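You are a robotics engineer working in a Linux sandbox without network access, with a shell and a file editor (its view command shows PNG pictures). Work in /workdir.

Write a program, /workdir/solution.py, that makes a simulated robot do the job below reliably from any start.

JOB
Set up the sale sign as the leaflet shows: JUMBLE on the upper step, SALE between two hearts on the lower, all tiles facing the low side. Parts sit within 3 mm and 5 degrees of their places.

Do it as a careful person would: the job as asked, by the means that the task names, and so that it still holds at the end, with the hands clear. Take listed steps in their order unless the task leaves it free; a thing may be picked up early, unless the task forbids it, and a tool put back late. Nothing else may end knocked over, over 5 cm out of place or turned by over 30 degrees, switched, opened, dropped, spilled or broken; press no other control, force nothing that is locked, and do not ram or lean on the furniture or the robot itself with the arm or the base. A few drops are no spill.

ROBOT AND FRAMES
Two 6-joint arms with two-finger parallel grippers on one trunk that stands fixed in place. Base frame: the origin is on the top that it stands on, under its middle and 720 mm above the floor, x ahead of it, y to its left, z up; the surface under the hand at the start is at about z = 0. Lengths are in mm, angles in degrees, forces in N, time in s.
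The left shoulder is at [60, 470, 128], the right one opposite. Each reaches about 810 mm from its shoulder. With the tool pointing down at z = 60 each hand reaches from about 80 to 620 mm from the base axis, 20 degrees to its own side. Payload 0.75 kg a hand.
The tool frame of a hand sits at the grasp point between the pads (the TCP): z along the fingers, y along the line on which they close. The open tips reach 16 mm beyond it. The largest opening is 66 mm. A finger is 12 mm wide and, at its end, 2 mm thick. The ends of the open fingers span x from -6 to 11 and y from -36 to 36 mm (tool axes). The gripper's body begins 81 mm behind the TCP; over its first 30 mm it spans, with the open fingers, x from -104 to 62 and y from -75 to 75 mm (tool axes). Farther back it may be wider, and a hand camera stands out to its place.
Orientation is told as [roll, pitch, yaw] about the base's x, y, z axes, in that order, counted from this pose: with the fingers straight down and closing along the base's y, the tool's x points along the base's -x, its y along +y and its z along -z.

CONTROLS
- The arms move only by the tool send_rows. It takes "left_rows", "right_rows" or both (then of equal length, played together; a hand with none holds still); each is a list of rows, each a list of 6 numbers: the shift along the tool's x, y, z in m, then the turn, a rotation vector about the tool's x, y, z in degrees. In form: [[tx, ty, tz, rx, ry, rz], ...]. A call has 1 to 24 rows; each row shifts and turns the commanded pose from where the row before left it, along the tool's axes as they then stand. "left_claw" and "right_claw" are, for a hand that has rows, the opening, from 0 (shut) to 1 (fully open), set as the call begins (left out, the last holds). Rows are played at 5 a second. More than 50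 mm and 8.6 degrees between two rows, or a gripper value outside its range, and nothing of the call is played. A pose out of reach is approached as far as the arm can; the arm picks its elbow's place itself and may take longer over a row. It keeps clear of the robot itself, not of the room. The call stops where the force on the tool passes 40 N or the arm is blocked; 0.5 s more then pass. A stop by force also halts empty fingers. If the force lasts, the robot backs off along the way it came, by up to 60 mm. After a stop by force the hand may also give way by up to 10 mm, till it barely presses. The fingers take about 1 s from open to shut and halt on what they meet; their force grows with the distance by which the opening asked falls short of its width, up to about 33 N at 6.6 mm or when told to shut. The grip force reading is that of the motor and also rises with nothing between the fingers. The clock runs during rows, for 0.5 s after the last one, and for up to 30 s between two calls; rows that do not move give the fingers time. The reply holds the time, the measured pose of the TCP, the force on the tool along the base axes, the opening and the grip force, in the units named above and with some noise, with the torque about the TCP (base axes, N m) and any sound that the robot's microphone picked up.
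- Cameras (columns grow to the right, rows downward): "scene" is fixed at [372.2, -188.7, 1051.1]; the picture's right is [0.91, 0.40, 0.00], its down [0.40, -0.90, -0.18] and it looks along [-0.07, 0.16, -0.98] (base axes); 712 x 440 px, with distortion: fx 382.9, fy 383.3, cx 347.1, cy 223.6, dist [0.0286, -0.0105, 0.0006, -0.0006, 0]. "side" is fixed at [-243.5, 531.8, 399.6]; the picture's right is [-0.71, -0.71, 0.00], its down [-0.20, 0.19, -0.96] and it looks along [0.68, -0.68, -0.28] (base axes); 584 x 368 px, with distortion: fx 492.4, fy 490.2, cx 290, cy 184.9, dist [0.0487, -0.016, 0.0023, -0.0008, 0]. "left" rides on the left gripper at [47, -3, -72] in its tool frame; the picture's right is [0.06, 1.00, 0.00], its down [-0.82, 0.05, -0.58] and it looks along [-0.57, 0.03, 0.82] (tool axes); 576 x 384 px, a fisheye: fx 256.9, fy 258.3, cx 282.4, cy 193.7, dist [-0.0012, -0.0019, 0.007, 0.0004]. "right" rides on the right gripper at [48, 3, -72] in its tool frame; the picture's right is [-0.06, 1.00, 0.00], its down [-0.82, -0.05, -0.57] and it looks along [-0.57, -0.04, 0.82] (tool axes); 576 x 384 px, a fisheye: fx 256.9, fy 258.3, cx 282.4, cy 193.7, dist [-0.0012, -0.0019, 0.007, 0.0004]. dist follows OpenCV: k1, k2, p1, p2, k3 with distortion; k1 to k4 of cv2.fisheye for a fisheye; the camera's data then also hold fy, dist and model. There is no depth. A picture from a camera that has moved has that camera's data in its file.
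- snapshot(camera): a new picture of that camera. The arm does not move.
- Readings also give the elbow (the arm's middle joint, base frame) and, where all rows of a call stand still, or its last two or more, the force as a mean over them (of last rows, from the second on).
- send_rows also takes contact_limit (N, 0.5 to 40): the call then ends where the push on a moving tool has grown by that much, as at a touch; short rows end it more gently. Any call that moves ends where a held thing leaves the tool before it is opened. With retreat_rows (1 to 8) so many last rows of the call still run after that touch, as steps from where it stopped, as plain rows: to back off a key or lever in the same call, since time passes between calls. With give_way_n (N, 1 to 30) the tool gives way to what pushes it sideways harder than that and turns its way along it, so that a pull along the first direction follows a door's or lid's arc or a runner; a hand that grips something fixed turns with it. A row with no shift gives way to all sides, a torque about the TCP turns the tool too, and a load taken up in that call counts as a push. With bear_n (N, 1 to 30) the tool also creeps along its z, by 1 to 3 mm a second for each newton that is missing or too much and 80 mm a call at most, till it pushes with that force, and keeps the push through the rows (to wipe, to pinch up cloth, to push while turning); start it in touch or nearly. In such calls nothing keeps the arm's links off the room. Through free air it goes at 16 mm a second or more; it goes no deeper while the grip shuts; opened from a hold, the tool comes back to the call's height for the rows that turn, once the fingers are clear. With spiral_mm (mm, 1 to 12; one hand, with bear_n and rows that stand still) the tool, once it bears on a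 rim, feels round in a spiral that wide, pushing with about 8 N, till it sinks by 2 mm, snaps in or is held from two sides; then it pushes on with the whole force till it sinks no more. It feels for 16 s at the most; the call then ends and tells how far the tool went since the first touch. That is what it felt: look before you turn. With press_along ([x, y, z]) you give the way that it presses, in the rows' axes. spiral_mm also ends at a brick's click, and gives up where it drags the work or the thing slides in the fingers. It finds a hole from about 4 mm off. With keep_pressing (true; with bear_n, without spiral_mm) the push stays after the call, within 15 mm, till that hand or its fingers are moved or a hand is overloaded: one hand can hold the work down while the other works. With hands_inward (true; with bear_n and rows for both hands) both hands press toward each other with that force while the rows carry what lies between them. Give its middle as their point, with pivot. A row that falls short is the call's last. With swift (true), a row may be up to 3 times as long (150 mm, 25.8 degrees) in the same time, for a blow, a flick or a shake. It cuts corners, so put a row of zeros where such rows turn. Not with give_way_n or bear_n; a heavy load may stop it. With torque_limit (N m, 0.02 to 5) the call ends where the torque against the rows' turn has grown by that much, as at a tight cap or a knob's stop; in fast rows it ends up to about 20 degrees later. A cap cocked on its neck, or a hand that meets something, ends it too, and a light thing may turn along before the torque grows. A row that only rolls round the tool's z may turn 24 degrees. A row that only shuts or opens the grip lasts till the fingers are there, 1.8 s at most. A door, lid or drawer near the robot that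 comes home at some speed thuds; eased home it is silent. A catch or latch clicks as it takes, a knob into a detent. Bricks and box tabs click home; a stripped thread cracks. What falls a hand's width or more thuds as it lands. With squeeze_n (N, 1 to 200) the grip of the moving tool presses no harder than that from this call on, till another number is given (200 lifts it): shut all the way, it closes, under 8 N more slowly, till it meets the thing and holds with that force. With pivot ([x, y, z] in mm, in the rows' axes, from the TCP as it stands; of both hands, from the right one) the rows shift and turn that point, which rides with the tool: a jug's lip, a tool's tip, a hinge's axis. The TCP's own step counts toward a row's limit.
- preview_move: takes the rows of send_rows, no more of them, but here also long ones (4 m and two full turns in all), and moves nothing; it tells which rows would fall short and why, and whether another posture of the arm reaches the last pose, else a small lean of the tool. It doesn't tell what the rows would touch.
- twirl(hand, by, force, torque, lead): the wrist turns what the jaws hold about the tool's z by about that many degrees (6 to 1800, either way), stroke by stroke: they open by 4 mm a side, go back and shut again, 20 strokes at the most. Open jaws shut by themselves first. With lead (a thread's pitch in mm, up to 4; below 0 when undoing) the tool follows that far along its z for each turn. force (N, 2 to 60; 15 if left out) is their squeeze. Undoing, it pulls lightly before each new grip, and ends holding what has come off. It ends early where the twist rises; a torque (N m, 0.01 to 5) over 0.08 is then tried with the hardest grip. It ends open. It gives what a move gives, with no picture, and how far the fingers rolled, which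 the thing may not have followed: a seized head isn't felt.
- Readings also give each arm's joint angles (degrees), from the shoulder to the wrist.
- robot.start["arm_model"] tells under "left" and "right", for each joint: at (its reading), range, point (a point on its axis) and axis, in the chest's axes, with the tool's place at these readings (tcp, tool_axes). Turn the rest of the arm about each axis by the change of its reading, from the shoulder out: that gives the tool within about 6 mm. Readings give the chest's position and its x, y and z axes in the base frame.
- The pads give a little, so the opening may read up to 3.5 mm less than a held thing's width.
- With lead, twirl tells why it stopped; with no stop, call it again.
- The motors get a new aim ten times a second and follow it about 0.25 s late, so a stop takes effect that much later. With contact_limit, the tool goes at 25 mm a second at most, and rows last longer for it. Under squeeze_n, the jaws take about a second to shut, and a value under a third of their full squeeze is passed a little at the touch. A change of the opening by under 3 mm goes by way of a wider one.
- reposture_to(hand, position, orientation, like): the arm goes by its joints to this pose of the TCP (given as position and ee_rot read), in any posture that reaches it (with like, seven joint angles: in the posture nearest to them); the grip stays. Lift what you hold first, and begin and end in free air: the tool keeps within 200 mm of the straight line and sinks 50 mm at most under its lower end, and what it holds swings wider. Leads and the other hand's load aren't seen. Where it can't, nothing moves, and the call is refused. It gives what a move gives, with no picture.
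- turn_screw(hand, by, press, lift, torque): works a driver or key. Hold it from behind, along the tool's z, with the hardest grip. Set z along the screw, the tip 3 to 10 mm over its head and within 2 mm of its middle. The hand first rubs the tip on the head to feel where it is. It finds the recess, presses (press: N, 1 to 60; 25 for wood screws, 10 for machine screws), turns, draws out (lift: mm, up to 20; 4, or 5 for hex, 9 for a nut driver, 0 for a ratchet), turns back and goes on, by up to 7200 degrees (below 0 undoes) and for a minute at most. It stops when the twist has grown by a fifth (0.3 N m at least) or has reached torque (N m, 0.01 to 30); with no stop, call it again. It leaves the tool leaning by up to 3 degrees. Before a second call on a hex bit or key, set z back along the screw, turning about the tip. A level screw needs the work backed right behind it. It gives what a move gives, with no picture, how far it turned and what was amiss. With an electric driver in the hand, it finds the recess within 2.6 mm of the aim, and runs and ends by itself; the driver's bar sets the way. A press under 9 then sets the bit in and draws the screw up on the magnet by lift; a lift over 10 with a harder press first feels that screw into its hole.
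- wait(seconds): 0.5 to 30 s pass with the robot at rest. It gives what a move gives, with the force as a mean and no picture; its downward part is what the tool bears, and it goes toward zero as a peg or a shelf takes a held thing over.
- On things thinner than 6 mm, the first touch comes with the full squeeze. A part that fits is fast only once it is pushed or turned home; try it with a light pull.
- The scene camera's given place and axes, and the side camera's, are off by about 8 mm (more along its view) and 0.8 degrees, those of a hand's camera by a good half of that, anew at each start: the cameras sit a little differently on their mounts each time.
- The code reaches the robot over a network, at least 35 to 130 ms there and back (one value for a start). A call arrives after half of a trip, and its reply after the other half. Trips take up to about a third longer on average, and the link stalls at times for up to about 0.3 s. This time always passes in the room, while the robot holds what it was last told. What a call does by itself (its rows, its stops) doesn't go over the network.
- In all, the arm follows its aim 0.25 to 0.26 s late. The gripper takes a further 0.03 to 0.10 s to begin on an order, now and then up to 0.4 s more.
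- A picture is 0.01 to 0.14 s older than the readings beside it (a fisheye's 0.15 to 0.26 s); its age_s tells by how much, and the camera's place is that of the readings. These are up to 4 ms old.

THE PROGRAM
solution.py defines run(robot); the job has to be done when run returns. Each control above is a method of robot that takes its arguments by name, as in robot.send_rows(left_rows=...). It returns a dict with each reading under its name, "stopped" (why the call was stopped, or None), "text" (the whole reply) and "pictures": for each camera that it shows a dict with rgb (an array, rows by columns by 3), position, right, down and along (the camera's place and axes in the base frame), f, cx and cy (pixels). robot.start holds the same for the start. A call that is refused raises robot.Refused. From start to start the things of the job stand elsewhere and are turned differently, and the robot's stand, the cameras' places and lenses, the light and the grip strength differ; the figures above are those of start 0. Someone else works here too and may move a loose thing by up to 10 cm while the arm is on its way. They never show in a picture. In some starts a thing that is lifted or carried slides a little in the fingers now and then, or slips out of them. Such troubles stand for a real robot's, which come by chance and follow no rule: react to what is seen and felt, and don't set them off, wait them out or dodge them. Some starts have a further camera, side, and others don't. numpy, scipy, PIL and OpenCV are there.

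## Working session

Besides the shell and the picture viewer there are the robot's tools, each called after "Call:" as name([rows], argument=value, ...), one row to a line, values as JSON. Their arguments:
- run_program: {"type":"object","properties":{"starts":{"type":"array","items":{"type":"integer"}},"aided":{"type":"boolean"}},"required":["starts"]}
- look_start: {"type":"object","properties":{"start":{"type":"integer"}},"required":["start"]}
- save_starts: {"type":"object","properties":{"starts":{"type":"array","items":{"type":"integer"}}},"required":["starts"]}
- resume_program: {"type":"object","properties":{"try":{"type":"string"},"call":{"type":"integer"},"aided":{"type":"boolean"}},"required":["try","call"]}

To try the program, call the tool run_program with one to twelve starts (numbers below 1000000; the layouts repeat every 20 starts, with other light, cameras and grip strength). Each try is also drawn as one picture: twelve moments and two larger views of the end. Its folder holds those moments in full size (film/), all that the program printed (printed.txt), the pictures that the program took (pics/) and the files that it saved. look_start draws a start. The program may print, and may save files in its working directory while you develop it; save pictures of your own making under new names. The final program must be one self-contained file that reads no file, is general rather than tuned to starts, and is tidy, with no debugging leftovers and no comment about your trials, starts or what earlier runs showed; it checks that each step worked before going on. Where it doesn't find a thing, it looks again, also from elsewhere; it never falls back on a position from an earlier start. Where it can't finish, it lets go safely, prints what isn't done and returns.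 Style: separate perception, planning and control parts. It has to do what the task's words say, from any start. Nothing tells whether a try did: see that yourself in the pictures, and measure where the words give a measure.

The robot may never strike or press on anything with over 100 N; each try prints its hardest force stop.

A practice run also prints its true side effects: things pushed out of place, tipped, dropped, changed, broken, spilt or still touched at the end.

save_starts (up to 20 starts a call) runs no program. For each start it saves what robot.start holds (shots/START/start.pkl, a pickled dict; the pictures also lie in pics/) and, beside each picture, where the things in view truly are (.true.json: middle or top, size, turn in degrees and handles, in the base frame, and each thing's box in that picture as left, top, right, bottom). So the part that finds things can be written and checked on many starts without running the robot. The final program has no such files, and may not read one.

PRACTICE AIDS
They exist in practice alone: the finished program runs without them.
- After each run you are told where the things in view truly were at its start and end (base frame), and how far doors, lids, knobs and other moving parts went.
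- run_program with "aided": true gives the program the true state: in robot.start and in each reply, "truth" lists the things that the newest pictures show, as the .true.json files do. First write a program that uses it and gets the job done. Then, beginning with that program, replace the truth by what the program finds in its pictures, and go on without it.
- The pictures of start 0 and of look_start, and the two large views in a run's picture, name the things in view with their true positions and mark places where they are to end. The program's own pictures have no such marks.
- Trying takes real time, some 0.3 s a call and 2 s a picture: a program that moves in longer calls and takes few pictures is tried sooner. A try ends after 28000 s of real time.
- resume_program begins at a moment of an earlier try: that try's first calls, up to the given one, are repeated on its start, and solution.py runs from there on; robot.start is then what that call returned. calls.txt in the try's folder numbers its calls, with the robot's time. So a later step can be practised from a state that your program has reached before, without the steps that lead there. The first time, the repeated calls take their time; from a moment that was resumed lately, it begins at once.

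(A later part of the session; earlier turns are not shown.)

Call:
run_program(starts=[0,4,11,1,2,3], aided=true)

```text
start 0: the program ran to its end; ended at 1683 s after 1054 calls; force stops 0; side effects: none; picture: runs/008_start0/film.png
truly, at the start (base frame, mm): red letter tile middle [475.0, 108.0, 42.0], turned -99.0 degrees; orange letter tile middle [345.0, -415.0, 42.0], turned -88.0 degrees; yellow letter tile middle [308.0, -314.0, 42.0], turned -68.0 degrees; green letter tile middle [430.0, 195.0, 42.0], turned -86.0 degrees; blue letter tile middle [237.0, -319.0, 42.0], turned 16.0 degrees; purple letter tile middle [220.0, 108.0, 42.0], turned -106.0 degrees; heart tile middle [260.0, 195.0, 42.0], turned -108.0 degrees; teal letter tile middle [308.0, 125.0, 42.0], turned 25.0 degrees; pink letter tile middle [430.0, -415.0, 42.0], turned -99.0 degrees; blue letter tile middle [475.0, -328.0, 42.0], turned -100.0 degrees; purple letter tile middle [390.0, 108.0, 42.0], turned -72.0 degrees; heart tile middle [357.0, 207.0, 42.0], turned 136.0 degrees; stepped sign stand middle [317.0, -110.0, 51.0], turned -90.0 degrees; cream job board middle [345.0, -110.0, 6.0], turned -90.0 degrees; brown letter tile middle [390.0, -328.0, 42.0], turned -78.0 degrees; sale sign leaflet middle [646.0, -161.0, 133.0], turned -89.0 degrees
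truly, at the end (base frame, mm): red letter tile middle [323.0, -4.0, 106.0], turned -86.0 degrees; orange letter tile middle [326.0, -52.0, 106.0], turned -86.0 degrees; yellow letter tile middle [330.0, -99.0, 106.0], turned -86.0 degrees; green letter tile middle [430.0, 195.0, 42.0], turned -86.0 degrees; blue letter tile middle [337.0, -195.0, 106.0], turned -86.0 degrees; purple letter tile middle [281.0, -199.0, 56.0], turned -86.0 degrees; heart tile middle [267.0, -7.0, 56.0], turned -86.0 degrees; teal letter tile middle [271.0, -55.0, 56.0], turned -86.0 degrees; pink letter tile middle [274.0, -103.0, 56.0], turned -86.0 degrees; blue letter tile middle [277.0, -151.0, 56.0], turned -86.0 degrees; purple letter tile middle [340.0, -243.0, 106.0], turned -86.0 degrees; heart tile middle [283.0, -247.0, 56.0], turned -86.0 degrees; grey letter tile middle [260.0, -415.0, 42.0], turned -91.0 degrees; brown letter tile middle [390.0, -328.0, 42.0], turned -78.0 degrees; stepped sign stand middle [304.0, -125.0, 51.0], turned -86.0 degrees; cream job board middle [345.0, -110.0, 6.0], turned -90.0 degrees
J in pocket 1 of the upper step: the tile did not go in
heart in pocket 1 of the lower step: the tile did not go in
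heart in pocket 1 of the lower step: the tile did not go in
S in pocket 2 of the lower step: the fingers did not get round the tile
S in pocket 2 of the lower step: the tile did not go in
Not done: B in pocket 4 of the upper step

start 4: the program ran to its end; ended at 3022 s after 1930 calls; force stops 0; side effects: none; picture: runs/008_start4/film.png
truly, at the start (base frame, mm): red letter tile middle [525.0, 108.0, 42.0], turned -99.0 degrees; orange letter tile middle [413.0, -419.0, 42.0], turned 87.0 degrees; yellow letter tile middle [368.0, -313.0, 42.0], turned -3.0 degrees; green letter tile middle [480.0, 195.0, 42.0], turned -86.0 degrees; blue letter tile middle [275.0, -313.0, 42.0], turned 152.0 degrees; purple letter tile middle [270.0, 108.0, 42.0], turned -106.0 degrees; heart tile middle [310.0, 195.0, 42.0], turned -108.0 degrees; teal letter tile middle [355.0, 108.0, 42.0], turned -78.0 degrees; pink letter tile middle [480.0, -415.0, 42.0], turned -99.0 degrees; blue letter tile middle [513.0, -316.0, 42.0], turned -36.0 degrees; purple letter tile middle [440.0, 108.0, 42.0], turned -72.0 degrees; heart tile middle [385.0, 214.0, 42.0], turned 74.0 degrees; stepped sign stand middle [367.0, -110.0, 51.0], turned -90.0 degrees; cream job board middle [395.0, -110.0, 6.0], turned -90.0 degrees; brown letter tile middle [440.0, -328.0, 42.0], turned -78.0 degrees; grey letter tile middle [310.0, -415.0, 42.0], turned -91.0 degrees
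truly, at the end (base frame, mm): red letter tile middle [392.0, 9.0, 106.0], turned -90.0 degrees; orange letter tile middle [393.0, -39.0, 106.0], turned -90.0 degrees; yellow letter tile middle [393.0, -87.0, 106.0], turned -90.0 degrees; green letter tile middle [393.0, -135.0, 106.0], turned -90.0 degrees; blue letter tile middle [394.0, -183.0, 106.0], turned -90.0 degrees; purple letter tile middle [338.0, -184.0, 56.0], turned -90.0 degrees; heart tile middle [338.0, -232.0, 56.0], turned -89.0 degrees; teal letter tile middle [337.0, -40.0, 56.0], turned -89.0 degrees; pink letter tile middle [337.0, -88.0, 56.0], turned -90.0 degrees; blue letter tile middle [337.0, -136.0, 56.0], turned -90.0 degrees; purple letter tile middle [394.0, -231.0, 106.0], turned -90.0 degrees; heart tile middle [336.0, 8.0, 56.0], turned -90.0 degrees; grey letter tile middle [309.0, -416.0, 42.0], turned -91.0 degrees; brown letter tile middle [439.0, -329.0, 42.0], turned -78.0 degrees; stepped sign stand middle [365.0, -112.0, 51.0], turned -90.0 degrees; cream job board middle [394.0, -111.0, 6.0], turned -90.0 degrees
J in pocket 1 of the upper step: the tile did not go in
U in pocket 2 of the upper step: the tile did not go in
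U in pocket 2 of the upper step: the tile did not go in
U in pocket 2 of the upper step: the tile did not go in
U in pocket 2 of the upper step: the tile did not go in
U in pocket 2 of the upper step: the tile did not go in
M in pocket 3 of the upper step: the tile did not go in
M in pocket 3 of the upper step: the tile did not go in
B in pocket 4 of the upper step: the tile did not go in
L in pocket 5 of the upper step: the tile did not go in
heart in pocket 1 of the lower step: the tile did not go in
heart in pocket 1 of the lower step: the tile did not go in
heart in pocket 1 of the lower step: the tile did not go in
heart in pocket 1 of the lower step: the tile did not go in
heart in pocket 1 of the lower step: the tile did not go in
heart in pocket 1 of the lower step: the tile did not go in
heart in pocket 1 of the lower step: the tile did not go in
E in pocket 5 of the lower step: the tile did not go in
heart in pocket 6 of the lower step: the stand is not to be seen
heart in pocket 6 of the lower step: the stand is not to be seen
heart in pocket 6 of the lower step: the stand is not to be seen
heart in pocket 6 of the lower step: the stand is not to be seen
heart in pocket 6 of the lower step: the stand is not to be seen
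heart in pocket 6 of the lower step: the stand is not to be seen
heart in pocket 6 of the lower step: the stand is not to be seen
heart in pocket 6 of the lower step: the stand is not to be seen
heart in pocket 6 of the lower step: the stand is not to be seen
The sign is set up.

start 11: the program ran to its end; ended at 2073 s after 1315 calls; force stops 0; side effects: none; picture: runs/008_start11/film.png
truly, at the start (base frame, mm): red letter tile middle [544.0, 77.0, 42.0], turned -150.0 degrees; orange letter tile middle [395.0, -465.0, 42.0], turned -88.0 degrees; yellow letter tile middle [355.0, -378.0, 42.0], turned -95.0 degrees; green letter tile middle [480.0, 145.0, 42.0], turned -86.0 degrees; blue letter tile middle [270.0, -378.0, 42.0], turned -85.0 degrees; purple letter tile middle [270.0, 58.0, 42.0], turned -106.0 degrees; heart tile middle [297.0, 159.0, 42.0], turned 44.0 degrees; teal letter tile middle [355.0, 58.0, 42.0], turned -78.0 degrees; pink letter tile middle [480.0, -465.0, 42.0], turned -99.0 degrees; blue letter tile middle [525.0, -378.0, 42.0], turned -100.0 degrees; purple letter tile middle [440.0, 58.0, 42.0], turned -72.0 degrees; heart tile middle [395.0, 145.0, 42.0], turned -91.0 degrees; stepped sign stand middle [367.0, -160.0, 51.0], turned -90.0 degrees; cream job board middle [395.0, -160.0, 6.0], turned -90.0 degrees; brown letter tile middle [440.0, -378.0, 42.0], turned -78.0 degrees; grey letter tile middle [310.0, -465.0, 42.0], turned -91.0 degrees
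truly, at the end (base frame, mm): red letter tile middle [385.0, -42.0, 106.0], turned -86.0 degrees; orange letter tile middle [388.0, -90.0, 106.0], turned -86.0 degrees; yellow letter tile middle [392.0, -138.0, 106.0], turned -86.0 degrees; green letter tile middle [255.0, -41.0, 42.0], turned -89.0 degrees; blue letter tile middle [399.0, -234.0, 106.0], turned -86.0 degrees; purple letter tile middle [343.0, -238.0, 56.0], turned -86.0 degrees; heart tile middle [347.0, -285.0, 56.0], turned -86.0 degrees; teal letter tile middle [333.0, -94.0, 56.0], turned -86.0 degrees; pink letter tile middle [336.0, -142.0, 56.0], turned -86.0 degrees; blue letter tile middle [340.0, -190.0, 56.0], turned -86.0 degrees; purple letter tile middle [403.0, -282.0, 106.0], turned -86.0 degrees; heart tile middle [329.0, -47.0, 56.0], turned -86.0 degrees; grey letter tile middle [310.0, -465.0, 42.0], turned -91.0 degrees; brown letter tile middle [440.0, -378.0, 42.0], turned -78.0 degrees; stepped sign stand middle [366.0, -164.0, 51.0], turned -86.0 degrees; cream job board middle [395.0, -160.0, 6.0], turned -90.0 degrees
J in pocket 1 of the upper step: the tile did not go in
U in pocket 2 of the upper step: the tile did not go in
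heart in pocket 1 of the lower step: the tile did not go in
heart in pocket 6 of the lower step: the fingers did not get round the tile
heart in pocket 6 of the lower step: the stand doesn't show where it was
heart in pocket 6 of the lower step: the stand doesn't show where it was
heart in pocket 6 of the lower step: the stand is not to be seen
E in pocket 6 of the upper step: the stand doesn't show where it was
E in pocket 6 of the upper step: the stand is not to be seen
E in pocket 6 of the upper step: the stand is not to be seen
E in pocket 6 of the upper step: the stand is not to be seen
E in pocket 6 of the upper step: the stand is not to be seen
E in pocket 6 of the upper step: the stand is not to be seen
E in pocket 6 of the upper step: the stand is not to be seen
E in pocket 6 of the upper step: the stand is not to be seen
Not done: B in pocket 4 of the upper step

start 1: the program ran to its end; ended at 1366 s after 925 calls; force stops 0; side effects: none; picture: runs/008_start1/film.png
truly, at the start (base frame, mm): red letter tile middle [488.0, 119.0, 42.0], turned 79.0 degrees; orange letter tile middle [345.0, -415.0, 42.0], turned -88.0 degrees; yellow letter tile middle [313.0, -345.0, 42.0], turned -178.0 degrees; green letter tile middle [430.0, 195.0, 42.0], turned -86.0 degrees; blue letter tile middle [220.0, -328.0, 42.0], turned -85.0 degrees; purple letter tile middle [220.0, 108.0, 42.0], turned -106.0 degrees; heart tile middle [260.0, 195.0, 42.0], turned -108.0 degrees; teal letter tile middle [305.0, 108.0, 42.0], turned -78.0 degrees; pink letter tile middle [430.0, -415.0, 42.0], turned -99.0 degrees; blue letter tile middle [475.0, -328.0, 42.0], turned -100.0 degrees; purple letter tile middle [371.0, 106.0, 42.0], turned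 -172.0 degrees; heart tile middle [345.0, 195.0, 42.0], turned -91.0 degrees; stepped sign stand middle [317.0, -110.0, 51.0], turned -90.0 degrees; cream job board middle [345.0, -110.0, 6.0], turned -90.0 degrees; brown letter tile middle [390.0, -328.0, 42.0], turned -78.0 degrees; sale sign leaflet middle [648.0, -93.0, 133.0], turned -92.0 degrees
truly, at the end (base frame, mm): red letter tile middle [342.0, 9.0, 106.0], turned -90.0 degrees; orange letter tile middle [343.0, -40.0, 106.0], turned -90.0 degrees; yellow letter tile middle [343.0, -87.0, 106.0], turned -89.0 degrees; green letter tile middle [343.0, -135.0, 106.0], turned -90.0 degrees; blue letter tile middle [343.0, -183.0, 106.0], turned -90.0 degrees; purple letter tile middle [287.0, -184.0, 56.0], turned -90.0 degrees; heart tile middle [288.0, -232.0, 56.0], turned -90.0 degrees; teal letter tile middle [286.0, -40.0, 56.0], turned -89.0 degrees; pink letter tile middle [287.0, -88.0, 56.0], turned -90.0 degrees; blue letter tile middle [287.0, -136.0, 56.0], turned -90.0 degrees; purple letter tile middle [344.0, -231.0, 106.0], turned -90.0 degrees; heart tile middle [286.0, 8.0, 56.0], turned -89.0 degrees; grey letter tile middle [260.0, -415.0, 42.0], turned -91.0 degrees; brown letter tile middle [390.0, -329.0, 42.0], turned -78.0 degrees; stepped sign stand middle [315.0, -112.0, 51.0], turned -90.0 degrees; cream job board middle [345.0, -110.0, 6.0], turned -90.0 degrees
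J in pocket 1 of the upper step: the tile did not go in
J in pocket 1 of the upper step: the tile did not go in
U in pocket 2 of the upper step: the tile did not go in
U in pocket 2 of the upper step: the tile did not go in
U in pocket 2 of the upper step: the tile did not go in
B in pocket 4 of the upper step: the tile did not go in
The sign is set up.

start 2: the program ran to its end; ended at 2222 s after 1653 calls; force stops 0; side effects: none; picture: runs/008_start2/film.png
truly, at the start (base frame, mm): red letter tile middle [525.0, 58.0, 42.0], turned -99.0 degrees; orange letter tile middle [395.0, -465.0, 42.0], turned -88.0 degrees; yellow letter tile middle [347.0, -364.0, 42.0], turned 110.0 degrees; green letter tile middle [480.0, 145.0, 42.0], turned -86.0 degrees; blue letter tile middle [270.0, -378.0, 42.0], turned -85.0 degrees; purple letter tile middle [270.0, 58.0, 42.0], turned -106.0 degrees; heart tile middle [310.0, 145.0, 42.0], turned -108.0 degrees; teal letter tile middle [355.0, 58.0, 42.0], turned -78.0 degrees; pink letter tile middle [480.0, -465.0, 42.0], turned -99.0 degrees; blue letter tile middle [525.0, -378.0, 42.0], turned -100.0 degrees; purple letter tile middle [440.0, 58.0, 42.0], turned -72.0 degrees; heart tile middle [395.0, 145.0, 42.0], turned -91.0 degrees; stepped sign stand middle [367.0, -160.0, 51.0], turned -90.0 degrees; cream job board middle [395.0, -160.0, 6.0], turned -90.0 degrees; brown letter tile middle [440.0, -378.0, 42.0], turned -78.0 degrees; grey letter tile middle [310.0, -465.0, 42.0], turned -91.0 degrees
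truly, at the end (base frame, mm): red letter tile middle [369.0, -52.0, 106.0], turned -85.0 degrees; orange letter tile middle [373.0, -99.0, 106.0], turned -85.0 degrees; yellow letter tile middle [376.0, -147.0, 106.0], turned -86.0 degrees; green letter tile middle [380.0, -194.0, 106.0], turned -85.0 degrees; blue letter tile middle [384.0, -242.0, 106.0], turned -85.0 degrees; purple letter tile middle [328.0, -247.0, 56.0], turned -85.0 degrees; heart tile middle [313.0, -56.0, 56.0], turned -86.0 degrees; teal letter tile middle [317.0, -104.0, 56.0], turned -85.0 degrees; pink letter tile middle [321.0, -151.0, 56.0], turned -85.0 degrees; blue letter tile middle [324.0, -199.0, 56.0], turned -86.0 degrees; purple letter tile middle [388.0, -290.0, 106.0], turned -85.0 degrees; heart tile middle [332.0, -295.0, 56.0], turned -85.0 degrees; grey letter tile middle [310.0, -466.0, 42.0], turned -91.0 degrees; brown letter tile middle [440.0, -379.0, 42.0], turned -78.0 degrees; stepped sign stand middle [351.0, -173.0, 51.0], turned -85.0 degrees; cream job board middle [395.0, -161.0, 6.0], turned -90.0 degrees
U in pocket 2 of the upper step: the tile did not go in
U in pocket 2 of the upper step: the tile did not go in
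U in pocket 2 of the upper step: the tile did not go in
U in pocket 2 of the upper step: the tile did not go in
U in pocket 2 of the upper step: the tile did not go in
U in pocket 2 of the upper step: the tile did not go in
U in pocket 2 of the upper step: the tile did not go in
U in pocket 2 of the upper step: the tile did not go in
E in pocket 6 of the upper step: the fingers did not get round the tile
S in pocket 2 of the lower step: the fingers did not get round the tile
S in pocket 2 of the lower step: the fingers did not get round the tile
S in pocket 2 of the lower step: the tile did not go in
S in pocket 2 of the lower step: the tile did not go in
heart in pocket 1 of the lower step: the tile did not go in
The sign is set up.

start 3: the program ran to its end; ended at 4512 s after 2687 calls; force stops 0; side effects: none; picture: runs/008_start3/film.png
truly, at the start (base frame, mm): red letter tile middle [525.0, 108.0, 42.0], turned -99.0 degrees; orange letter tile middle [401.0, -397.0, 42.0], turned 102.0 degrees; yellow letter tile middle [355.0, -328.0, 42.0], turned -95.0 degrees; green letter tile middle [498.0, 199.0, 42.0], turned 15.0 degrees; blue letter tile middle [270.0, -328.0, 42.0], turned -85.0 degrees; purple letter tile middle [270.0, 108.0, 42.0], turned -106.0 degrees; heart tile middle [310.0, 195.0, 42.0], turned -108.0 degrees; teal letter tile middle [355.0, 108.0, 42.0], turned -78.0 degrees; pink letter tile middle [467.0, -416.0, 42.0], turned -36.0 degrees; blue letter tile middle [525.0, -328.0, 42.0], turned -100.0 degrees; purple letter tile middle [440.0, 108.0, 42.0], turned -72.0 degrees; heart tile middle [395.0, 195.0, 42.0], turned -91.0 degrees; stepped sign stand middle [367.0, -110.0, 51.0], turned -90.0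 degrees; cream job board middle [395.0, -110.0, 6.0], turned -90.0 degrees; brown letter tile middle [440.0, -328.0, 42.0], turned -78.0 degrees; grey letter tile middle [310.0, -415.0, 42.0], turned -91.0 degrees
truly, at the end (base frame, mm): red letter tile middle [349.0, -18.0, 106.0], turned -82.0 degrees; orange letter tile middle [356.0, -65.0, 106.0], turned -82.0 degrees; yellow letter tile middle [362.0, -113.0, 106.0], turned -83.0 degrees; green letter tile middle [368.0, -160.0, 106.0], turned -82.0 degrees; blue letter tile middle [374.0, -208.0, 106.0], turned -83.0 degrees; purple letter tile middle [381.0, -255.0, 106.0], turned -82.0 degrees; heart tile middle [294.0, -25.0, 56.0], turned -82.0 degrees; teal letter tile middle [300.0, -72.0, 56.0], turned -83.0 degrees; pink letter tile middle [306.0, -120.0, 56.0], turned -82.0 degrees; blue letter tile middle [313.0, -167.0, 57.0], turned -83.0 degrees; purple letter tile middle [319.0, -212.0, 60.0], turned -82.0 degrees; heart tile middle [326.0, -267.0, 56.0], turned -82.0 degrees; grey letter tile middle [310.0, -416.0, 42.0], turned -91.0 degrees; brown letter tile middle [440.0, -329.0, 42.0], turned -78.0 degrees; stepped sign stand middle [337.0, -140.0, 51.0], turned -82.0 degrees; cream job board middle [395.0, -111.0, 6.0], turned -90.0 degrees
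d not get round the tile
B in pocket 4 of the upper step: the fingers did not get round the tile
L in pocket 5 of the upper step: the tile did not go in
L in pocket 5 of the upper step: the tile did not go in
E in pocket 6 of the upper step: the fingers did not get round the tile
heart in pocket 1 of the lower step: the tile did not go in
heart in pocket 1 of the lower step: the tile did not go in
S in pocket 2 of the lower step: the tile did not go in
A in pocket 3 of the lower step: the tile did not go in
heart in pocket 6 of the lower step: the stand doesn't show where it was
U in pocket 2 of the upper step: the stand is not to be seen
U in pocket 2 of the upper step: the stand is not to be seen
U in pocket 2 of the upper step: the stand is not to be seen
U in pocket 2 of the upper step: the stand is not to be seen
U in pocket 2 of the upper step: the stand is not to be seen
U in pocket 2 of the upper step: the stand is not to be seen
U in pocket 2 of the upper step: the stand is not to be seen
U in pocket 2 of the upper step: the stand is not to be seen
U in pocket 2 of the upper step: the stand is not to be seen
U in pocket 2 of the upper step: the stand is not to be seen
U in pocket 2 of the upper step: the stand is not to be seen
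U in pocket 2 of the upper step: the stand is not to be seen
U in pocket 2 of the upper step: the stand is not to be seen
U in pocket 2 of the upper step: the stand is not to be seen
U in pocket 2 of the upper step: the stand is not to be seen
L in pocket 5 of the upper step: the stand is not to be seen
L in pocket 5 of the upper step: the stand is not to be seen
L in pocket 5 of the upper step: the stand is not to be seen
L in pocket 5 of the upper step: the stand is not to be seen
L in pocket 5 of the upper step: the stand is not to be seen
U in pocket 2 of the upper step: the stand is not to be seen
U in pocket 2 of the upper step: the stand is not to be seen
U in pocket 2 of the upper step: the stand is not to be seen
U in pocket 2 of the upper step: the stand is not to be seen
U in pocket 2 of the upper step: the stand is not to be seen
U in pocket 2 of the upper step: the stand is not to be seen
U in pocket 2 of the upper step: the stand is not to be seen
U in pocket 2 of the upper step: the stand is not to be seen
U in pocket 2 of the upper step: the stand is not to be seen
Not done: U in pocket 2 of the upper step; L in pocket 5 of the upper step; E in pocket 5 of the lower step; heart in pocket 6 of the lower step
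```

```bash
cd /workdir; head -75 runs/008_start1/out.txt | cut -c1-140
```

```text
   50 bearings 14 tiles [5, 4] pur:1.0/1.9 tea:1.0/1.7 red:0.8/2.3 whi:1.0/0.5 whi:1.0/2.2 gre:0.6/1.2 pur:0.4/0.7 blu:0.7/0.0 yel:1.0/2.0 o
   68 take left red True w18/16.9 moved 1.2 4.4 -0.2 at 485.0 115.0 44.4 off -0.5 -1.5 -0.1
   82   held 4.5 2.5 0.8 stand 155/159 -0.1 0.9 0.0 local 0.2 0.6 0.0
   92 set_down 205.7 14.2 42.0
  116 take right red True w18/16.9 moved 0.1 0.4 0.2 at 206.7 14.1 42.0 off -0.6 2.9 0.5
  120   held -0.2 1.4 -0.1 stand 111/121 0.5 0.5 0.0 local 0.1 -0.0 0.1
  123   held -0.0 -0.0 -0.0 stand 113/141 0.4 0.4 0.1 local 0.1 -0.0 -0.0
  124   corner 1.2 4.4 5.5
  126   corner 0.2 0.5 -4.2
  131   held -0.4 0.1 2.1 stand 112/143 0.5 0.3 0.2 local -0.0 0.0 0.2
  132   corner 3.3 3.8 6.8
  134   corner -0.4 -0.5 -3.7
  139   held -0.4 -0.1 2.8 stand 121/146 0.1 0.1 0.2 local -0.1 -0.1 0.1
  140   corner 3.3 4.5 5.3
  142   corner -0.1 -2.8 -4.8
  147   held -0.1 -0.0 5.8 stand 123/145 -0.0 0.1 0.3 local 0.1 0.0 -0.0
  148   corner 3.7 3.9 5.7
  151   corner -0.2 -0.4 -4.2
  152 PRINT J in pocket 1 of the upper step: the tile did not go in
  159   held -0.8 0.2 3.1 stand 81/105 0.2 -0.1 0.4 local 0.4 -0.2 0.3
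  167 set_down 429.2 -66.7 42.0
  177 take right red True w18/16.9 moved -0.2 0.9 -0.2 at 429.5 -66.2 41.9 off 0.5 -1.2 -0.2
  182   held 0.0 3.0 1.1 stand 114/129 -0.4 -0.2 0.4 local -0.0 0.0 -0.1
  185   held 0.3 0.1 -0.6 stand 130/155 -0.8 0.0 0.4 local -0.1 0.1 -0.1
  186   corner 2.2 4.2 6.0
  189   corner 0.4 -0.7 -3.3
  193   held -0.4 -0.0 2.5 stand 136/152 -0.3 -0.0 0.4 local 0.2 0.0 0.1
  194   corner 3.9 3.4 6.4
  197   corner -0.4 -0.4 -4.2
  201   held -0.4 0.0 2.8 stand 125/153 -0.4 -0.2 0.5 local 0.1 -0.1 0.0
  202   corner 2.5 4.5 6.8
  205   corner 0.0 -2.8 -4.2
  209   held -1.0 0.5 7.1 stand 137/156 -0.4 -0.4 0.5 local -0.0 -0.1 0.0
  211   corner 3.6 2.8 6.8
  213   corner -0.0 -0.8 -5.1
  214 PRINT J in pocket 1 of the upper step: the tile did not go in
  222   held -0.8 0.1 4.3 stand 18/26 -0.4 -0.4 0.5 local 
  230 set_down 430.4 -96.7 42.0
  241 take right red True w18/16.9 moved -0.3 0.5 -0.1 at 430.5 -94.7 42.1 off -0.4 -1.3 -0.3
  248   held 0.4 3.0 1.0 stand 110/127 -0.5 -0.3 0.5 local 0.0 0.1 -0.0
  250   held 0.3 0.1 -0.6 stand 133/154 -0.7 -0.3 0.5 local -0.1 0.0 -0.1
  251   corner 4.3 2.7 7.3
  254   corner -0.1 -0.0 -3.7
  258   held -0.4 0.0 2.5 stand 136/150 -0.3 -0.3 0.5 local 0.1 0.0 0.1
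  259   corner 3.8 3.6 6.5
  262   corner -0.2 0.1 -4.2
  266   held -0.4 0.1 2.7 stand 128/152 -0.5 -0.4 0.5 local -0.1 0.0 0.1
  268   corner 3.2 3.3 4.8
  270   corner -0.2 -2.6 -5.7
  272   corner 0.3 -0.2 -12.5
  275   sits J True 53/58 -0.6 0.5 0.1 -0.7 0.2 -0.2 glyph 0.0 0.0 stand 113/158
  292 take right orange True w18/16.9 moved -0.5 0.7 -0.1 at 364.9 -420.0 42.2 off -0.4 0.2 -0.6
  301   held -0.3 1.5 0.1 stand 146/168 -0.9 -0.3 0.4 local 0.2 0.0 0.0
  307   held 0.0 -0.1 -0.0 stand 164/184 -0.7 -0.4 0.4 local 0.1 -0.1 0.2
  308   corner 2.8 4.5 6.2
  311   corner -0.1 0.6 -4.4
  318   held -0.3 0.0 1.8 stand 171/185 -0.7 -0.5 0.5 local 0.1 -0.1 0.0
  319   corner 3.6 3.8 6.5
  321   corner -0.2 -0.3 -3.7
  328   held -0.5 0.1 3.1 stand 168/188 -0.7 -0.3 0.5 local 0.0 0.1 -0.0
  330   corner 3.5 4.5 5.9
  332   corner 0.0 -2.1 -4.4
  340   held -0.8 0.4 5.6 stand 179/192 -0.7 -0.5 0.5 local 0.0 -0.1 0.1
  341   corner 4.3 3.0 6.0
  344   corner 0.4 -0.2 -3.8
  345 PRINT U in pocket 2 of the upper step: the tile did not go in
  356   held -0.1 -0.2 2.1 stand 163/190 -2.1 -0.5 0.6 local -0.4 -0.1 -0.1
  365 set_down 430.4 -96.7 42.0
  376 take right orange True w18/16.9 moved -0.4 0.3 1.2 at 430.4 -95.8 42.1 off 0.3 -1.1 -0.1
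  384   held 0.1 2.7 -0.1 stand 147/172 -1.2 -0.5 0.5 local 0.5 0.0 -0.1
  388   held 0.0 -0.1 0.0 stand 172/191 -0.9 -0.4 0.5 local 0.2 -0.0 -0.1
  390   corner 4.3 4.0 5.4
  392   corner 0.2 1.1 -5.0
  399   held -0.1 0.0 1.0 stand 180/192 -0.9 -0.4 0.5 local 0.0 -0.0 0.1
  401   corner 4.1 4.1 5.1
```

```bash
cd /workdir && head -60 runs/008_start2/out.txt | cut -c1-140; du -sh runs/008*; df -h /workdir | tail -1
```

```text
   46 bearings 14 tiles [5, 4] blu:1.0/0.0 yel:1.0/0.0 red:1.0/1.1 whi:0.9/0.5 gre:0.9/2.2 pur:0.8/0.6 pur:1.0/1.0 whi:0.8/0.6 tea:1.0/1.6 g
   66 take left red True w42/40.8 moved 5.5 0.3 -2.8 at 527.7 54.5 43.6 off 1.3 1.4 -0.3
   75   held 2.2 2.6 -1.2 stand 151/172 -0.1 0.7 0.0 local 0.0 0.5 0.3
   84 set_down 256.0 -44.0 42.0
  107 take right red True w18/16.8 moved -0.1 0.3 0.2 at 255.5 -46.0 40.9 off 0.6 -1.2 -0.1
  112   held -0.6 1.8 0.5 stand 117/120 0.2 0.4 -0.0 local 0.1 -0.0 -0.2
  115   held -0.0 -0.0 0.0 stand 135/146 0.1 0.3 0.0 local -0.1 0.0 -0.0
  116   corner 2.4 4.3 4.9
  118   corner -0.3 0.4 -2.8
  122   held -0.0 -0.1 0.5 stand 137/141 0.1 0.3 0.0 local -0.0 -0.0 0.1
  124   corner 3.4 3.3 7.1
  126   corner -1.5 0.5 -5.4
  130   held -0.1 0.0 0.6 stand 132/142 -0.6 0.1 0.2 local -0.1 -0.1 -0.0
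  132   corner 2.9 4.2 5.1
  134   corner -2.0 -0.7 -5.2
  138   held -0.2 -0.1 1.5 stand 133/142 -1.8 -0.7 0.5 local -0.3 -0.5 -0.1
  139   corner 4.3 3.4 5.8
  142   corner -1.0 0.6 -5.6
  143   corner -0.6 0.4 -13.3
  148   sits J True 55/58 -0.7 1.0 0.1 1.1 -0.5 0.2 glyph 0.0 0.0 stand 113/128
  162 take right orange True w18/16.8 moved -0.7 0.9 0.1 at 396.8 -468.6 42.3 off -1.2 0.5 -0.1
  170   held -0.7 -3.5 0.2 stand 151/159 -2.7 -1.7 1.0 local -0.0 -0.3 -0.1
  175   held 0.0 -0.0 0.1 stand 157/163 -2.7 -1.8 1.1 local 0.1 -0.1 -0.1
  176   corner 2.8 5.0 7.4
  179   corner 0.1 0.8 -3.9
  186   held -0.1 -0.0 0.7 stand 157/167 -2.6 -1.9 1.1 local 0.0 0.0 -0.0
  187   corner 1.8 4.0 5.3
  189   corner 0.1 0.1 -5.1
  196   held -0.2 -0.1 1.5 stand 158/165 -2.6 -1.9 1.2 local 0.0 -0.0 -0.0
  197   corner 2.8 5.6 7.4
  199   corner -0.4 -0.3 -4.4
  206   held -0.3 0.1 2.0 stand 153/159 -2.8 -2.1 1.2 local -0.1 -0.1 -0.0
  207   corner 2.7 4.2 4.4
  209   corner 0.1 1.0 -5.2
  211 PRINT U in pocket 2 of the upper step: the tile did not go in
  224   held -0.7 0.4 1.2 stand 147/171 -3.7 -2.1 1.1 local -0.4 -0.0 -0.3
  233 set_down 476.0 -134.0 42.0
  242 take right orange True w18/16.8 moved -0.1 0.0 0.0 at 476.3 -133.2 41.8 off -0.2 0.6 -0.1
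  251   held -0.2 1.9 -0.5 stand 162/170 -3.0 -2.2 1.1 local 0.4 -0.0 -0.0
  257   held 0.1 -0.1 0.0 stand 161/170 -2.9 -2.2 1.2 local 0.0 0.0 -0.0
  259   corner 3.5 4.3 4.3
  261   corner -0.0 0.9 -3.7
  268   held -0.1 0.0 0.4 stand 159/169 -3.0 -2.1 1.2 local -0.1 0.1 -0.1
  269   corner 3.9 2.8 6.0
  271   corner 0.2 0.7 -4.5
  280   held -0.1 -0.1 0.6 stand 162/169 -3.2 -2.1 1.2 local -0.1 0.1 -0.0
  282   corner 3.1 4.0 6.9
  284   corner 0.1 0.3 -3.2
  293   held -0.1 -0.0 0.9 stand 162/169 -3.2 -2.3 1.2 local -0.0 -0.1 -0.1
  294   corner 3.3 3.0 5.8
  296   corner 0.5 1.5 -5.4
  298 PRINT U in pocket 2 of the upper step: the tile did not go in
  306   held -0.7 0.1 1.0 stand 49/57 -3.2 -2.3 1.2 local 
  315 set_down 476.0 -164.0 42.0
  324 take right orange True w18/16.8 moved -0.1 0.3 -0.2 at 475.9 -163.9 42.4 off 1.3 -2.3 -0.4
  333   held 0.2 1.9 -0.0 stand 154/162 -3.1 -2.2 1.2 local 0.0 0.1 -0.1
  337   held 0.0 0.0 0.0 stand 169/173 -3.2 -2.2 1.3 local -0.1 0.0 -0.0
  338   corner 4.2 5.8 6.7
  340   corner 0.4 0.8 -4.0
  348   held 0.0 -0.1 0.1 stand 164/170 -3.2 -2.3 1.3 local -0.1 -0.0 0.1
190M	runs/008_start0
138M	runs/008_start1
261M	runs/008_start11
226M	runs/008_start2
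567M	runs/008_start3
334M	runs/008_start4
/dev/vda        252G  3.7G   78G   5% /
```

```bash
cd /workdir; python - <<'EOF'
import glob,numpy as np,re
A=[]
for f in sorted(glob.glob('runs/008*/out.txt')):
    L=[l.split() for l in open(f)]; i=0; seq=[]
    for l in L+[['0','x']]:
        if len(l)>1 and l[1]=='corner': seq.append([float(v) for v in l[2:5]])
        elif seq:
            if len(seq)>=2: A.append((f[9:16],seq[1],seq[2] if len(seq)>2 else None,float(l[4]) if l[1]=='held' else np.nan))
            seq=[]
d=np.array([a[1][2] for a in A]); print(len(A),np.histogram(-d,np.arange(-1,12))[0])
print('home after catch:',[(a[1][2],a[2][2]) for a in A if a[2]])
EOF
cat dev/x3.py | head -70
```

```text
366 [  0   3   9  23  83 110  99  28   9   2   0   0]
home after catch: [(-5.6, -13.0), (-6.8, -12.7), (-6.3, -13.4), (-5.7, -13.3), (-7.0, -12.9), (-6.3, -13.1), (-5.6, -13.2), (-5.8, -13.6), (-6.1, -13.3), (-8.0, -13.2), (-6.7, -13.6), (-5.8, -13.8), (-5.7, -12.5), (-5.7, -12.4), (-5.6, -13.4), (-5.8, -13.5), (-5.8, -13.0), (-5.6, -13.0), (-7.2, -12.9), (-5.8, -12.9), (-5.7, -12.9), (-5.9, -11.8), (-5.7, -12.5), (-6.5, -13.2), (-6.4, -13.1), (-5.6, -13.4), (-5.6, -13.6), (-6.0, -13.8), (-5.6, -13.5), (-6.1, -13.6), (-5.8, -13.0), (-5.6, -13.3), (-6.5, -13.7), (-6.3, -13.5), (-6.3, -12.4), (-6.7, -13.2), (-6.0, -13.6), (-5.6, -13.3), (-5.6, -13.7), (-6.5, -13.8), (-5.5, -13.2), (-8.1, -13.8), (-6.1, -13.0), (-5.9, -13.1), (-6.7, -13.2), (-6.8, -13.5), (-5.7, -12.0), (-7.1, -13.4), (-7.3, -13.3), (-6.6, -12.4), (-5.7, -13.2), (-6.3, -13.4), (-5.9, -13.2), (-7.1, -13.9), (-7.2, -12.8), (-7.0, -13.3), (-7.6, -13.4), (-6.2, -13.4), (-6.6, -12.9), (-6.2, -12.9), (-6.5, -11.7), (-5.6, -13.4), (-5.7, -13.2), (-5.7, -13.6), (-5.7, -13.5), (-7.0, -13.1), (-6.5, -13.4), (-5.8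, -13.2), (-5.5, -13.2), (-6.4, -13.5), (-6.6, -13.7), (-6.0, -12.8), (-5.8, -13.3)]
from tools import *
ims=[]
for run,idx in (('005_start4',(1,9,11)),('005_start12',(1,7,13))):
    L=pickle.load(open(f'/workdir/runs/{run}/log.pkl','rb')); n=0
    for i,(name,kw,r) in enumerate(L):
        if name=='mark:held':
            if n in idx:
                p=Picture(L[i-1][2]['pictures']['right']); p.pose=np.eye(4); im=canvas(p,1.6,False)
                dots(im,p.project(place(kw['fit'],tile_edges_in_view(p,kw['fit'],()).points)),1.6)
                if kw['stand'] is not None: dots(im,p.project(place(kw['stand'],stand_edges(POCKETS).points)),1.6,(255,255,0))
                ims.append(im[:480,120:800])
            n+=1
sheet(ims,3)
```

```bash
cd /workdir && grep -v "corner\|held" runs/008_start0/out.txt | cut -c1-130 | head -70
```

```text
   50 bearings 14 tiles [5, 4] yel:1.0/1.0 bro:0.5/1.2 tea:1.0/2.3 red:0.9/2.2 whi:0.9/1.6 whi:0.9/0.5 gre:0.8/2.0 pur:1.0/1.9 pur
   63 take left red False w18/40.0 moved -0.0 0.0 0.0 at 473.7 105.1 40.7 off 
   63 search red [473.71 105.13  40.73]
   70   lacking []
   83 take left red True w18/16.8 moved 0.1 0.6 0.1 at 482.4 105.0 43.5 off 0.6 1.5 0.0
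  102 set_down 210.1 10.4 42.0
  123 take right red True w18/16.8 moved -0.6 0.7 -0.2 at 210.2 11.6 42.0 off -1.1 -0.4 -0.2
  159 PRINT J in pocket 1 of the upper step: the tile did not go in
  177 set_down 429.0 -53.4 42.0
  188 take right red True w18/16.8 moved 0.1 -0.1 0.2 at 428.5 -54.2 42.8 off 1.0 0.9 0.1
  205   sits J True 55/58 -0.5 0.8 0.6 0.9 -0.5 0.2 glyph 0.0 0.0 stand 114/138
  220 take right orange True w18/16.8 moved 0.1 1.0 -0.1 at 342.8 -416.2 41.9 off -1.5 0.1 -0.5
  266   sits U True 47/58 -1.0 0.2 0.0 1.0 0.1 -0.1 glyph 0.0 0.0 stand 117/147
  280 take right yellow True w18/16.8 moved 0.0 0.3 1.9 at 307.9 -314.0 41.6 off -1.3 -1.1 -0.1
  301   sits M True 55/58 -0.3 0.7 0.1 -0.6 -0.4 -0.1 glyph 0.0 0.0 stand 171/198
  313 take left green False w18/39.7 moved -0.0 0.0 -0.0 at 438.5 192.1 41.4 off 
  313 search green [438.5  192.09  41.37]
  319   lacking []
  324 read_face green 2.6 2.2
  332 take left green False w18/39.7 moved 0.0 0.0 -0.0 at 438.8 192.1 43.5 off 
  332 search green [438.75 192.1   43.48]
  337   lacking []
  343 read_face green 2.6 2.3
  350 take left green False w18/39.7 moved 0.0 0.0 0.0 at 438.8 192.2 43.4 off 
  350 search green [438.79 192.24  43.41]
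  355   lacking []
  360 read_face green 2.6 2.3
  368 take left green False w18/39.7 moved -0.0 0.0 -0.0 at 438.8 192.2 43.4 off 
  368 search green [438.84 192.22  43.4 ]
  373   lacking []
  378 read_face green 2.6 2.1
  385 take left green False w18/39.7 moved -0.0 0.0 0.0 at 438.7 192.2 43.6 off 
  385 search green [438.69 192.17  43.55]
  391   lacking []
  396 read_face green 2.5 2.2
  404 take left green False w18/39.7 moved 0.0 0.0 -0.0 at 438.7 192.0 43.3 off 
  404 search green [438.73 192.    43.3 ]
  409   lacking []
  424 take right blue True w18/16.8 moved 1.4 -0.9 -0.2 at 236.7 -317.9 42.7 off 0.8 -1.0 0.2
  443   sits L True 56/58 -0.1 0.7 0.7 0.5 -0.4 -0.2 glyph 0.0 0.0 stand 218/257
  460 take left purple True w18/16.8 moved 0.1 1.7 0.3 at 396.8 106.1 42.9 off 0.7 2.4 0.3
  476 set_down 209.6 -19.6 42.0
  499 take right purple True w18/16.8 moved 0.2 1.4 0.1 at 211.0 -18.0 42.1 off -0.8 0.0 0.3
  521   sits E True 54/59 0.4 -0.2 0.8 -1.9 -1.4 -0.6 glyph 0.0 0.0 stand 187/231
  529 read_face white 2.5 4.0
  540 take left white True w18/16.8 moved -1.0 0.7 0.2 at 268.3 194.7 41.7 off -0.4 -1.2 0.1
  564 set_down 209.6 -19.6 42.0
  587 take right white True w18/16.8 moved -0.7 1.5 -0.5 at 210.2 -18.8 40.0 off -1.8 -1.3 -0.1
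  632 PRINT heart in pocket 1 of the lower step: the tile did not go in
  646 set_down 208.5 -79.6 42.0
  656 take right white True w18/16.8 moved 0.1 0.7 0.2 at 209.3 -79.4 40.6 off 0.6 0.1 -0.1
  701 PRINT heart in pocket 1 of the lower step: the tile did not go in
  716 set_down 208.0 -109.6 42.0
  726 take right white True w18/16.8 moved 0.2 1.0 -0.3 at 209.3 -109.3 40.5 off -0.3 -0.1 -0.1
  776   sits heart True 53/58 -1.7 -0.9 -1.6 0.1 -0.4 0.3 glyph 0.0 0.0 stand 39/70
  798 take left teal True w18/16.8 moved -0.5 -0.5 -0.4 at 315.3 123.7 42.2 off 1.6 0.8 -0.0
  815 set_down 291.6 99.0 42.0
  832 take right teal False w18/39.7 moved 0.0 0.0 -0.0 at 291.8 98.5 42.0 off 
  832 search teal [291.81  98.54  42.  ]
  849   lacking []
  853 read_face teal 2.6 2.4
  872 take right teal False w18/39.7 moved 0.0 -0.0 0.0 at 291.5 98.6 42.4 off 
  872 search teal [291.52  98.59  42.43]
  888   lacking []
  893 read_face teal 2.6 2.5
  911 take right teal False w18/39.7 moved 0.0 -0.0 -0.0 at 291.6 98.6 42.4 off 
  911 search teal [291.6   98.57  42.43]
  928   lacking []
  933 read_face teal 2.6 2.2
  955 PRINT S in pocket 2 of the lower step: the fingers did not get round the tile
```

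```bash
cd /workdir && grep -h "sits" runs/008*/out.txt | awk '$4!="True"' | cut -c1-120; echo; grep -h "sits" runs/008_start[14]/out.txt | tail -30 | cut -c1-120
```

```text
 1394   sits M False 47/64 -1.3 1.3 9.2 -1.7 2.1 -1.6 glyph 2.0 -0.2 stand 103/112
  780   sits B False 51/64 0.2 0.6 11.1 2.8 0.7 -0.5 glyph 0.0 0.0 stand 207/229
 1511   sits E False 55/75 0.9 -0.0 15.4 0.2 -12.4 0.1 glyph 2.0 0.2 stand 91/106
 2156   sits heart False 22/43 0.6 -0.5 -5.3 -0.5 -2.2 0.6 glyph  stand 69/110
 2308   sits heart None 26/51 0.5 -0.7 1.1 -1.6 1.5 -0.6 glyph  stand 57/104
 2308   sits U False 38/63 0.7 -2.7 9.6 -1.2 -0.9 0.1 glyph 2.0 0.6 stand 57/104
 2311   sits L None 30/58 0.9 -0.8 -0.9 -1.5 3.2 0.6 glyph  stand 60/82
 2315   sits E False 46/54 -0.9 -1.5 3.8 -4.4 2.5 2.5 glyph 1.8 0.0 stand 70/113
 2315   sits L False 41/63 0.2 -2.0 8.6 2.0 1.5 1.2 glyph 2.0 0.3 stand 70/113
 3610   sits S None 28/51 0.3 0.5 -0.7 -0.8 3.3 -0.3 glyph  stand 68/112
 3610   sits heart None 24/51 -0.2 0.9 0.7 0.3 1.6 0.4 glyph  stand 68/112
 3614   sits L None 26/51 -0.2 -1.1 0.0 -1.8 3.6 0.1 glyph  stand 88/123
 3617   sits E None 28/58 -0.3 -1.6 0.6 -0.8 1.8 -0.5 glyph  stand 47/154
 4500   sits heart None 32/59 0.3 -1.0 1.1 -3.1 1.2 -1.9 glyph  stand 78/139
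 4500   sits J None 28/58 -0.1 0.7 1.2 0.9 0.3 -0.1 glyph  stand 78/139

 1357   sits L True 48/51 0.3 0.8 -0.4 0.7 3.0 0.2 glyph 1.7 0.0 stand 84/86
 1357   sits A True 51/51 0.3 0.8 0.2 -0.0 0.9 0.3 glyph 1.7 0.0 stand 84/86
 1361   sits E True 51/51 0.3 0.8 0.4 -0.2 1.2 -0.4 glyph 2.0 0.0 stand 80/89
 1361   sits heart True 51/51 -0.2 0.5 -0.0 0.4 1.8 0.1 glyph 1.7 0.0 stand 80/89
 1361   sits E True 50/51 0.1 1.0 -0.7 -0.1 2.8 0.4 glyph 1.7 0.0 stand 80/89
 1361   sits L True 48/51 0.3 0.7 0.8 -0.1 -0.3 0.4 glyph 2.0 0.0 stand 80/89
  200   sits J True 49/58 -0.5 0.4 0.6 0.3 0.3 0.2 glyph 0.0 0.0 stand 98/129
  646   sits U True 45/58 -1.1 0.6 0.3 0.6 1.5 1.0 glyph 0.0 0.0 stand 144/171
  899   sits M True 47/59 -0.8 -0.4 0.9 -1.5 2.0 0.6 glyph 0.0 0.0 stand 189/223
 1145   sits B True 54/60 -0.8 -0.5 1.7 -1.3 1.6 -0.2 glyph 0.0 0.0 stand 182/212
 1266   sits L True 49/59 -1.0 -0.0 1.3 -0.3 1.9 0.4 glyph 0.0 0.0 stand 197/232
 1387   sits E True 43/60 -0.3 -1.2 2.8 -1.4 0.4 -0.1 glyph 0.0 0.0 stand 171/199
 2074   sits heart True 52/58 0.1 0.8 -0.4 0.6 -0.1 0.8 glyph 0.0 0.0 stand 39/74
 2158   sits S True 51/60 -0.3 -1.0 1.3 -1.5 1.3 0.5 glyph 0.0 0.0 stand 60/84
 2198   sits A True 52/60 -0.4 -0.4 1.6 -1.6 1.5 -0.2 glyph 0.0 0.0 stand 62/103
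 2235   sits L True 51/60 -0.4 -0.2 1.4 -1.1 0.9 0.2 glyph 0.0 0.0 stand 88/126
 2357   sits E True 54/60 -0.4 -0.6 1.8 -1.3 1.3 0.0 glyph 0.0 0.0 stand 106/137
 2984   sits heart True 58/58 0.7 1.6 0.6 0.1 -0.1 0.2 glyph 0.0 0.0 stand 98/138
 2998   sits J True 49/51 0.3 0.8 1.2 -0.0 -1.6 1.3 glyph 2.0 0.0 stand 69/99
 2998   sits heart True 49/51 0.6 0.7 0.7 -0.1 -0.8 0.1 glyph 1.6 0.0 stand 69/99
 2998   sits S True 48/51 1.0 0.5 -0.6 0.2 1.5 0.4 glyph 1.7 0.0 stand 69/99
 2998   sits U True 54/58 0.4 0.8 1.0 0.0 0.2 -0.4 glyph 2.0 0.0 stand 69/99
 3013   sits M True 49/51 -0.3 0.6 1.4 0.1 -0.9 0.1 glyph 2.0 0.0 stand 72/81
 3013   sits A True 57/58 0.9 1.0 0.0 -0.4 0.2 0.0 glyph 1.6 0.0 stand 72/81
 3013   sits L True 48/51 0.7 0.9 -0.7 0.5 2.1 -0.1 glyph 1.7 0.0 stand 72/81
 3013   sits B True 47/51 0.6 1.0 1.1 -0.6 -0.3 -0.5 glyph 2.0 0.0 stand 72/81
 3017   sits L True 47/53 0.1 0.5 1.9 -0.1 -1.3 0.4 glyph 2.0 0.0 stand 70/86
 3017   sits E True 47/51 0.5 0.6 0.1 -0.2 1.3 0.5 glyph 1.7 0.0 stand 70/86
 3017   sits E True 46/53 0.2 0.7 1.7 -0.4 -0.1 -0.6 glyph 2.0 0.0 stand 70/86
 3017   sits heart True 51/51 1.1 0.5 0.2 0.1 0.6 0.0 glyph 1.6 0.0 stand 70/86
```

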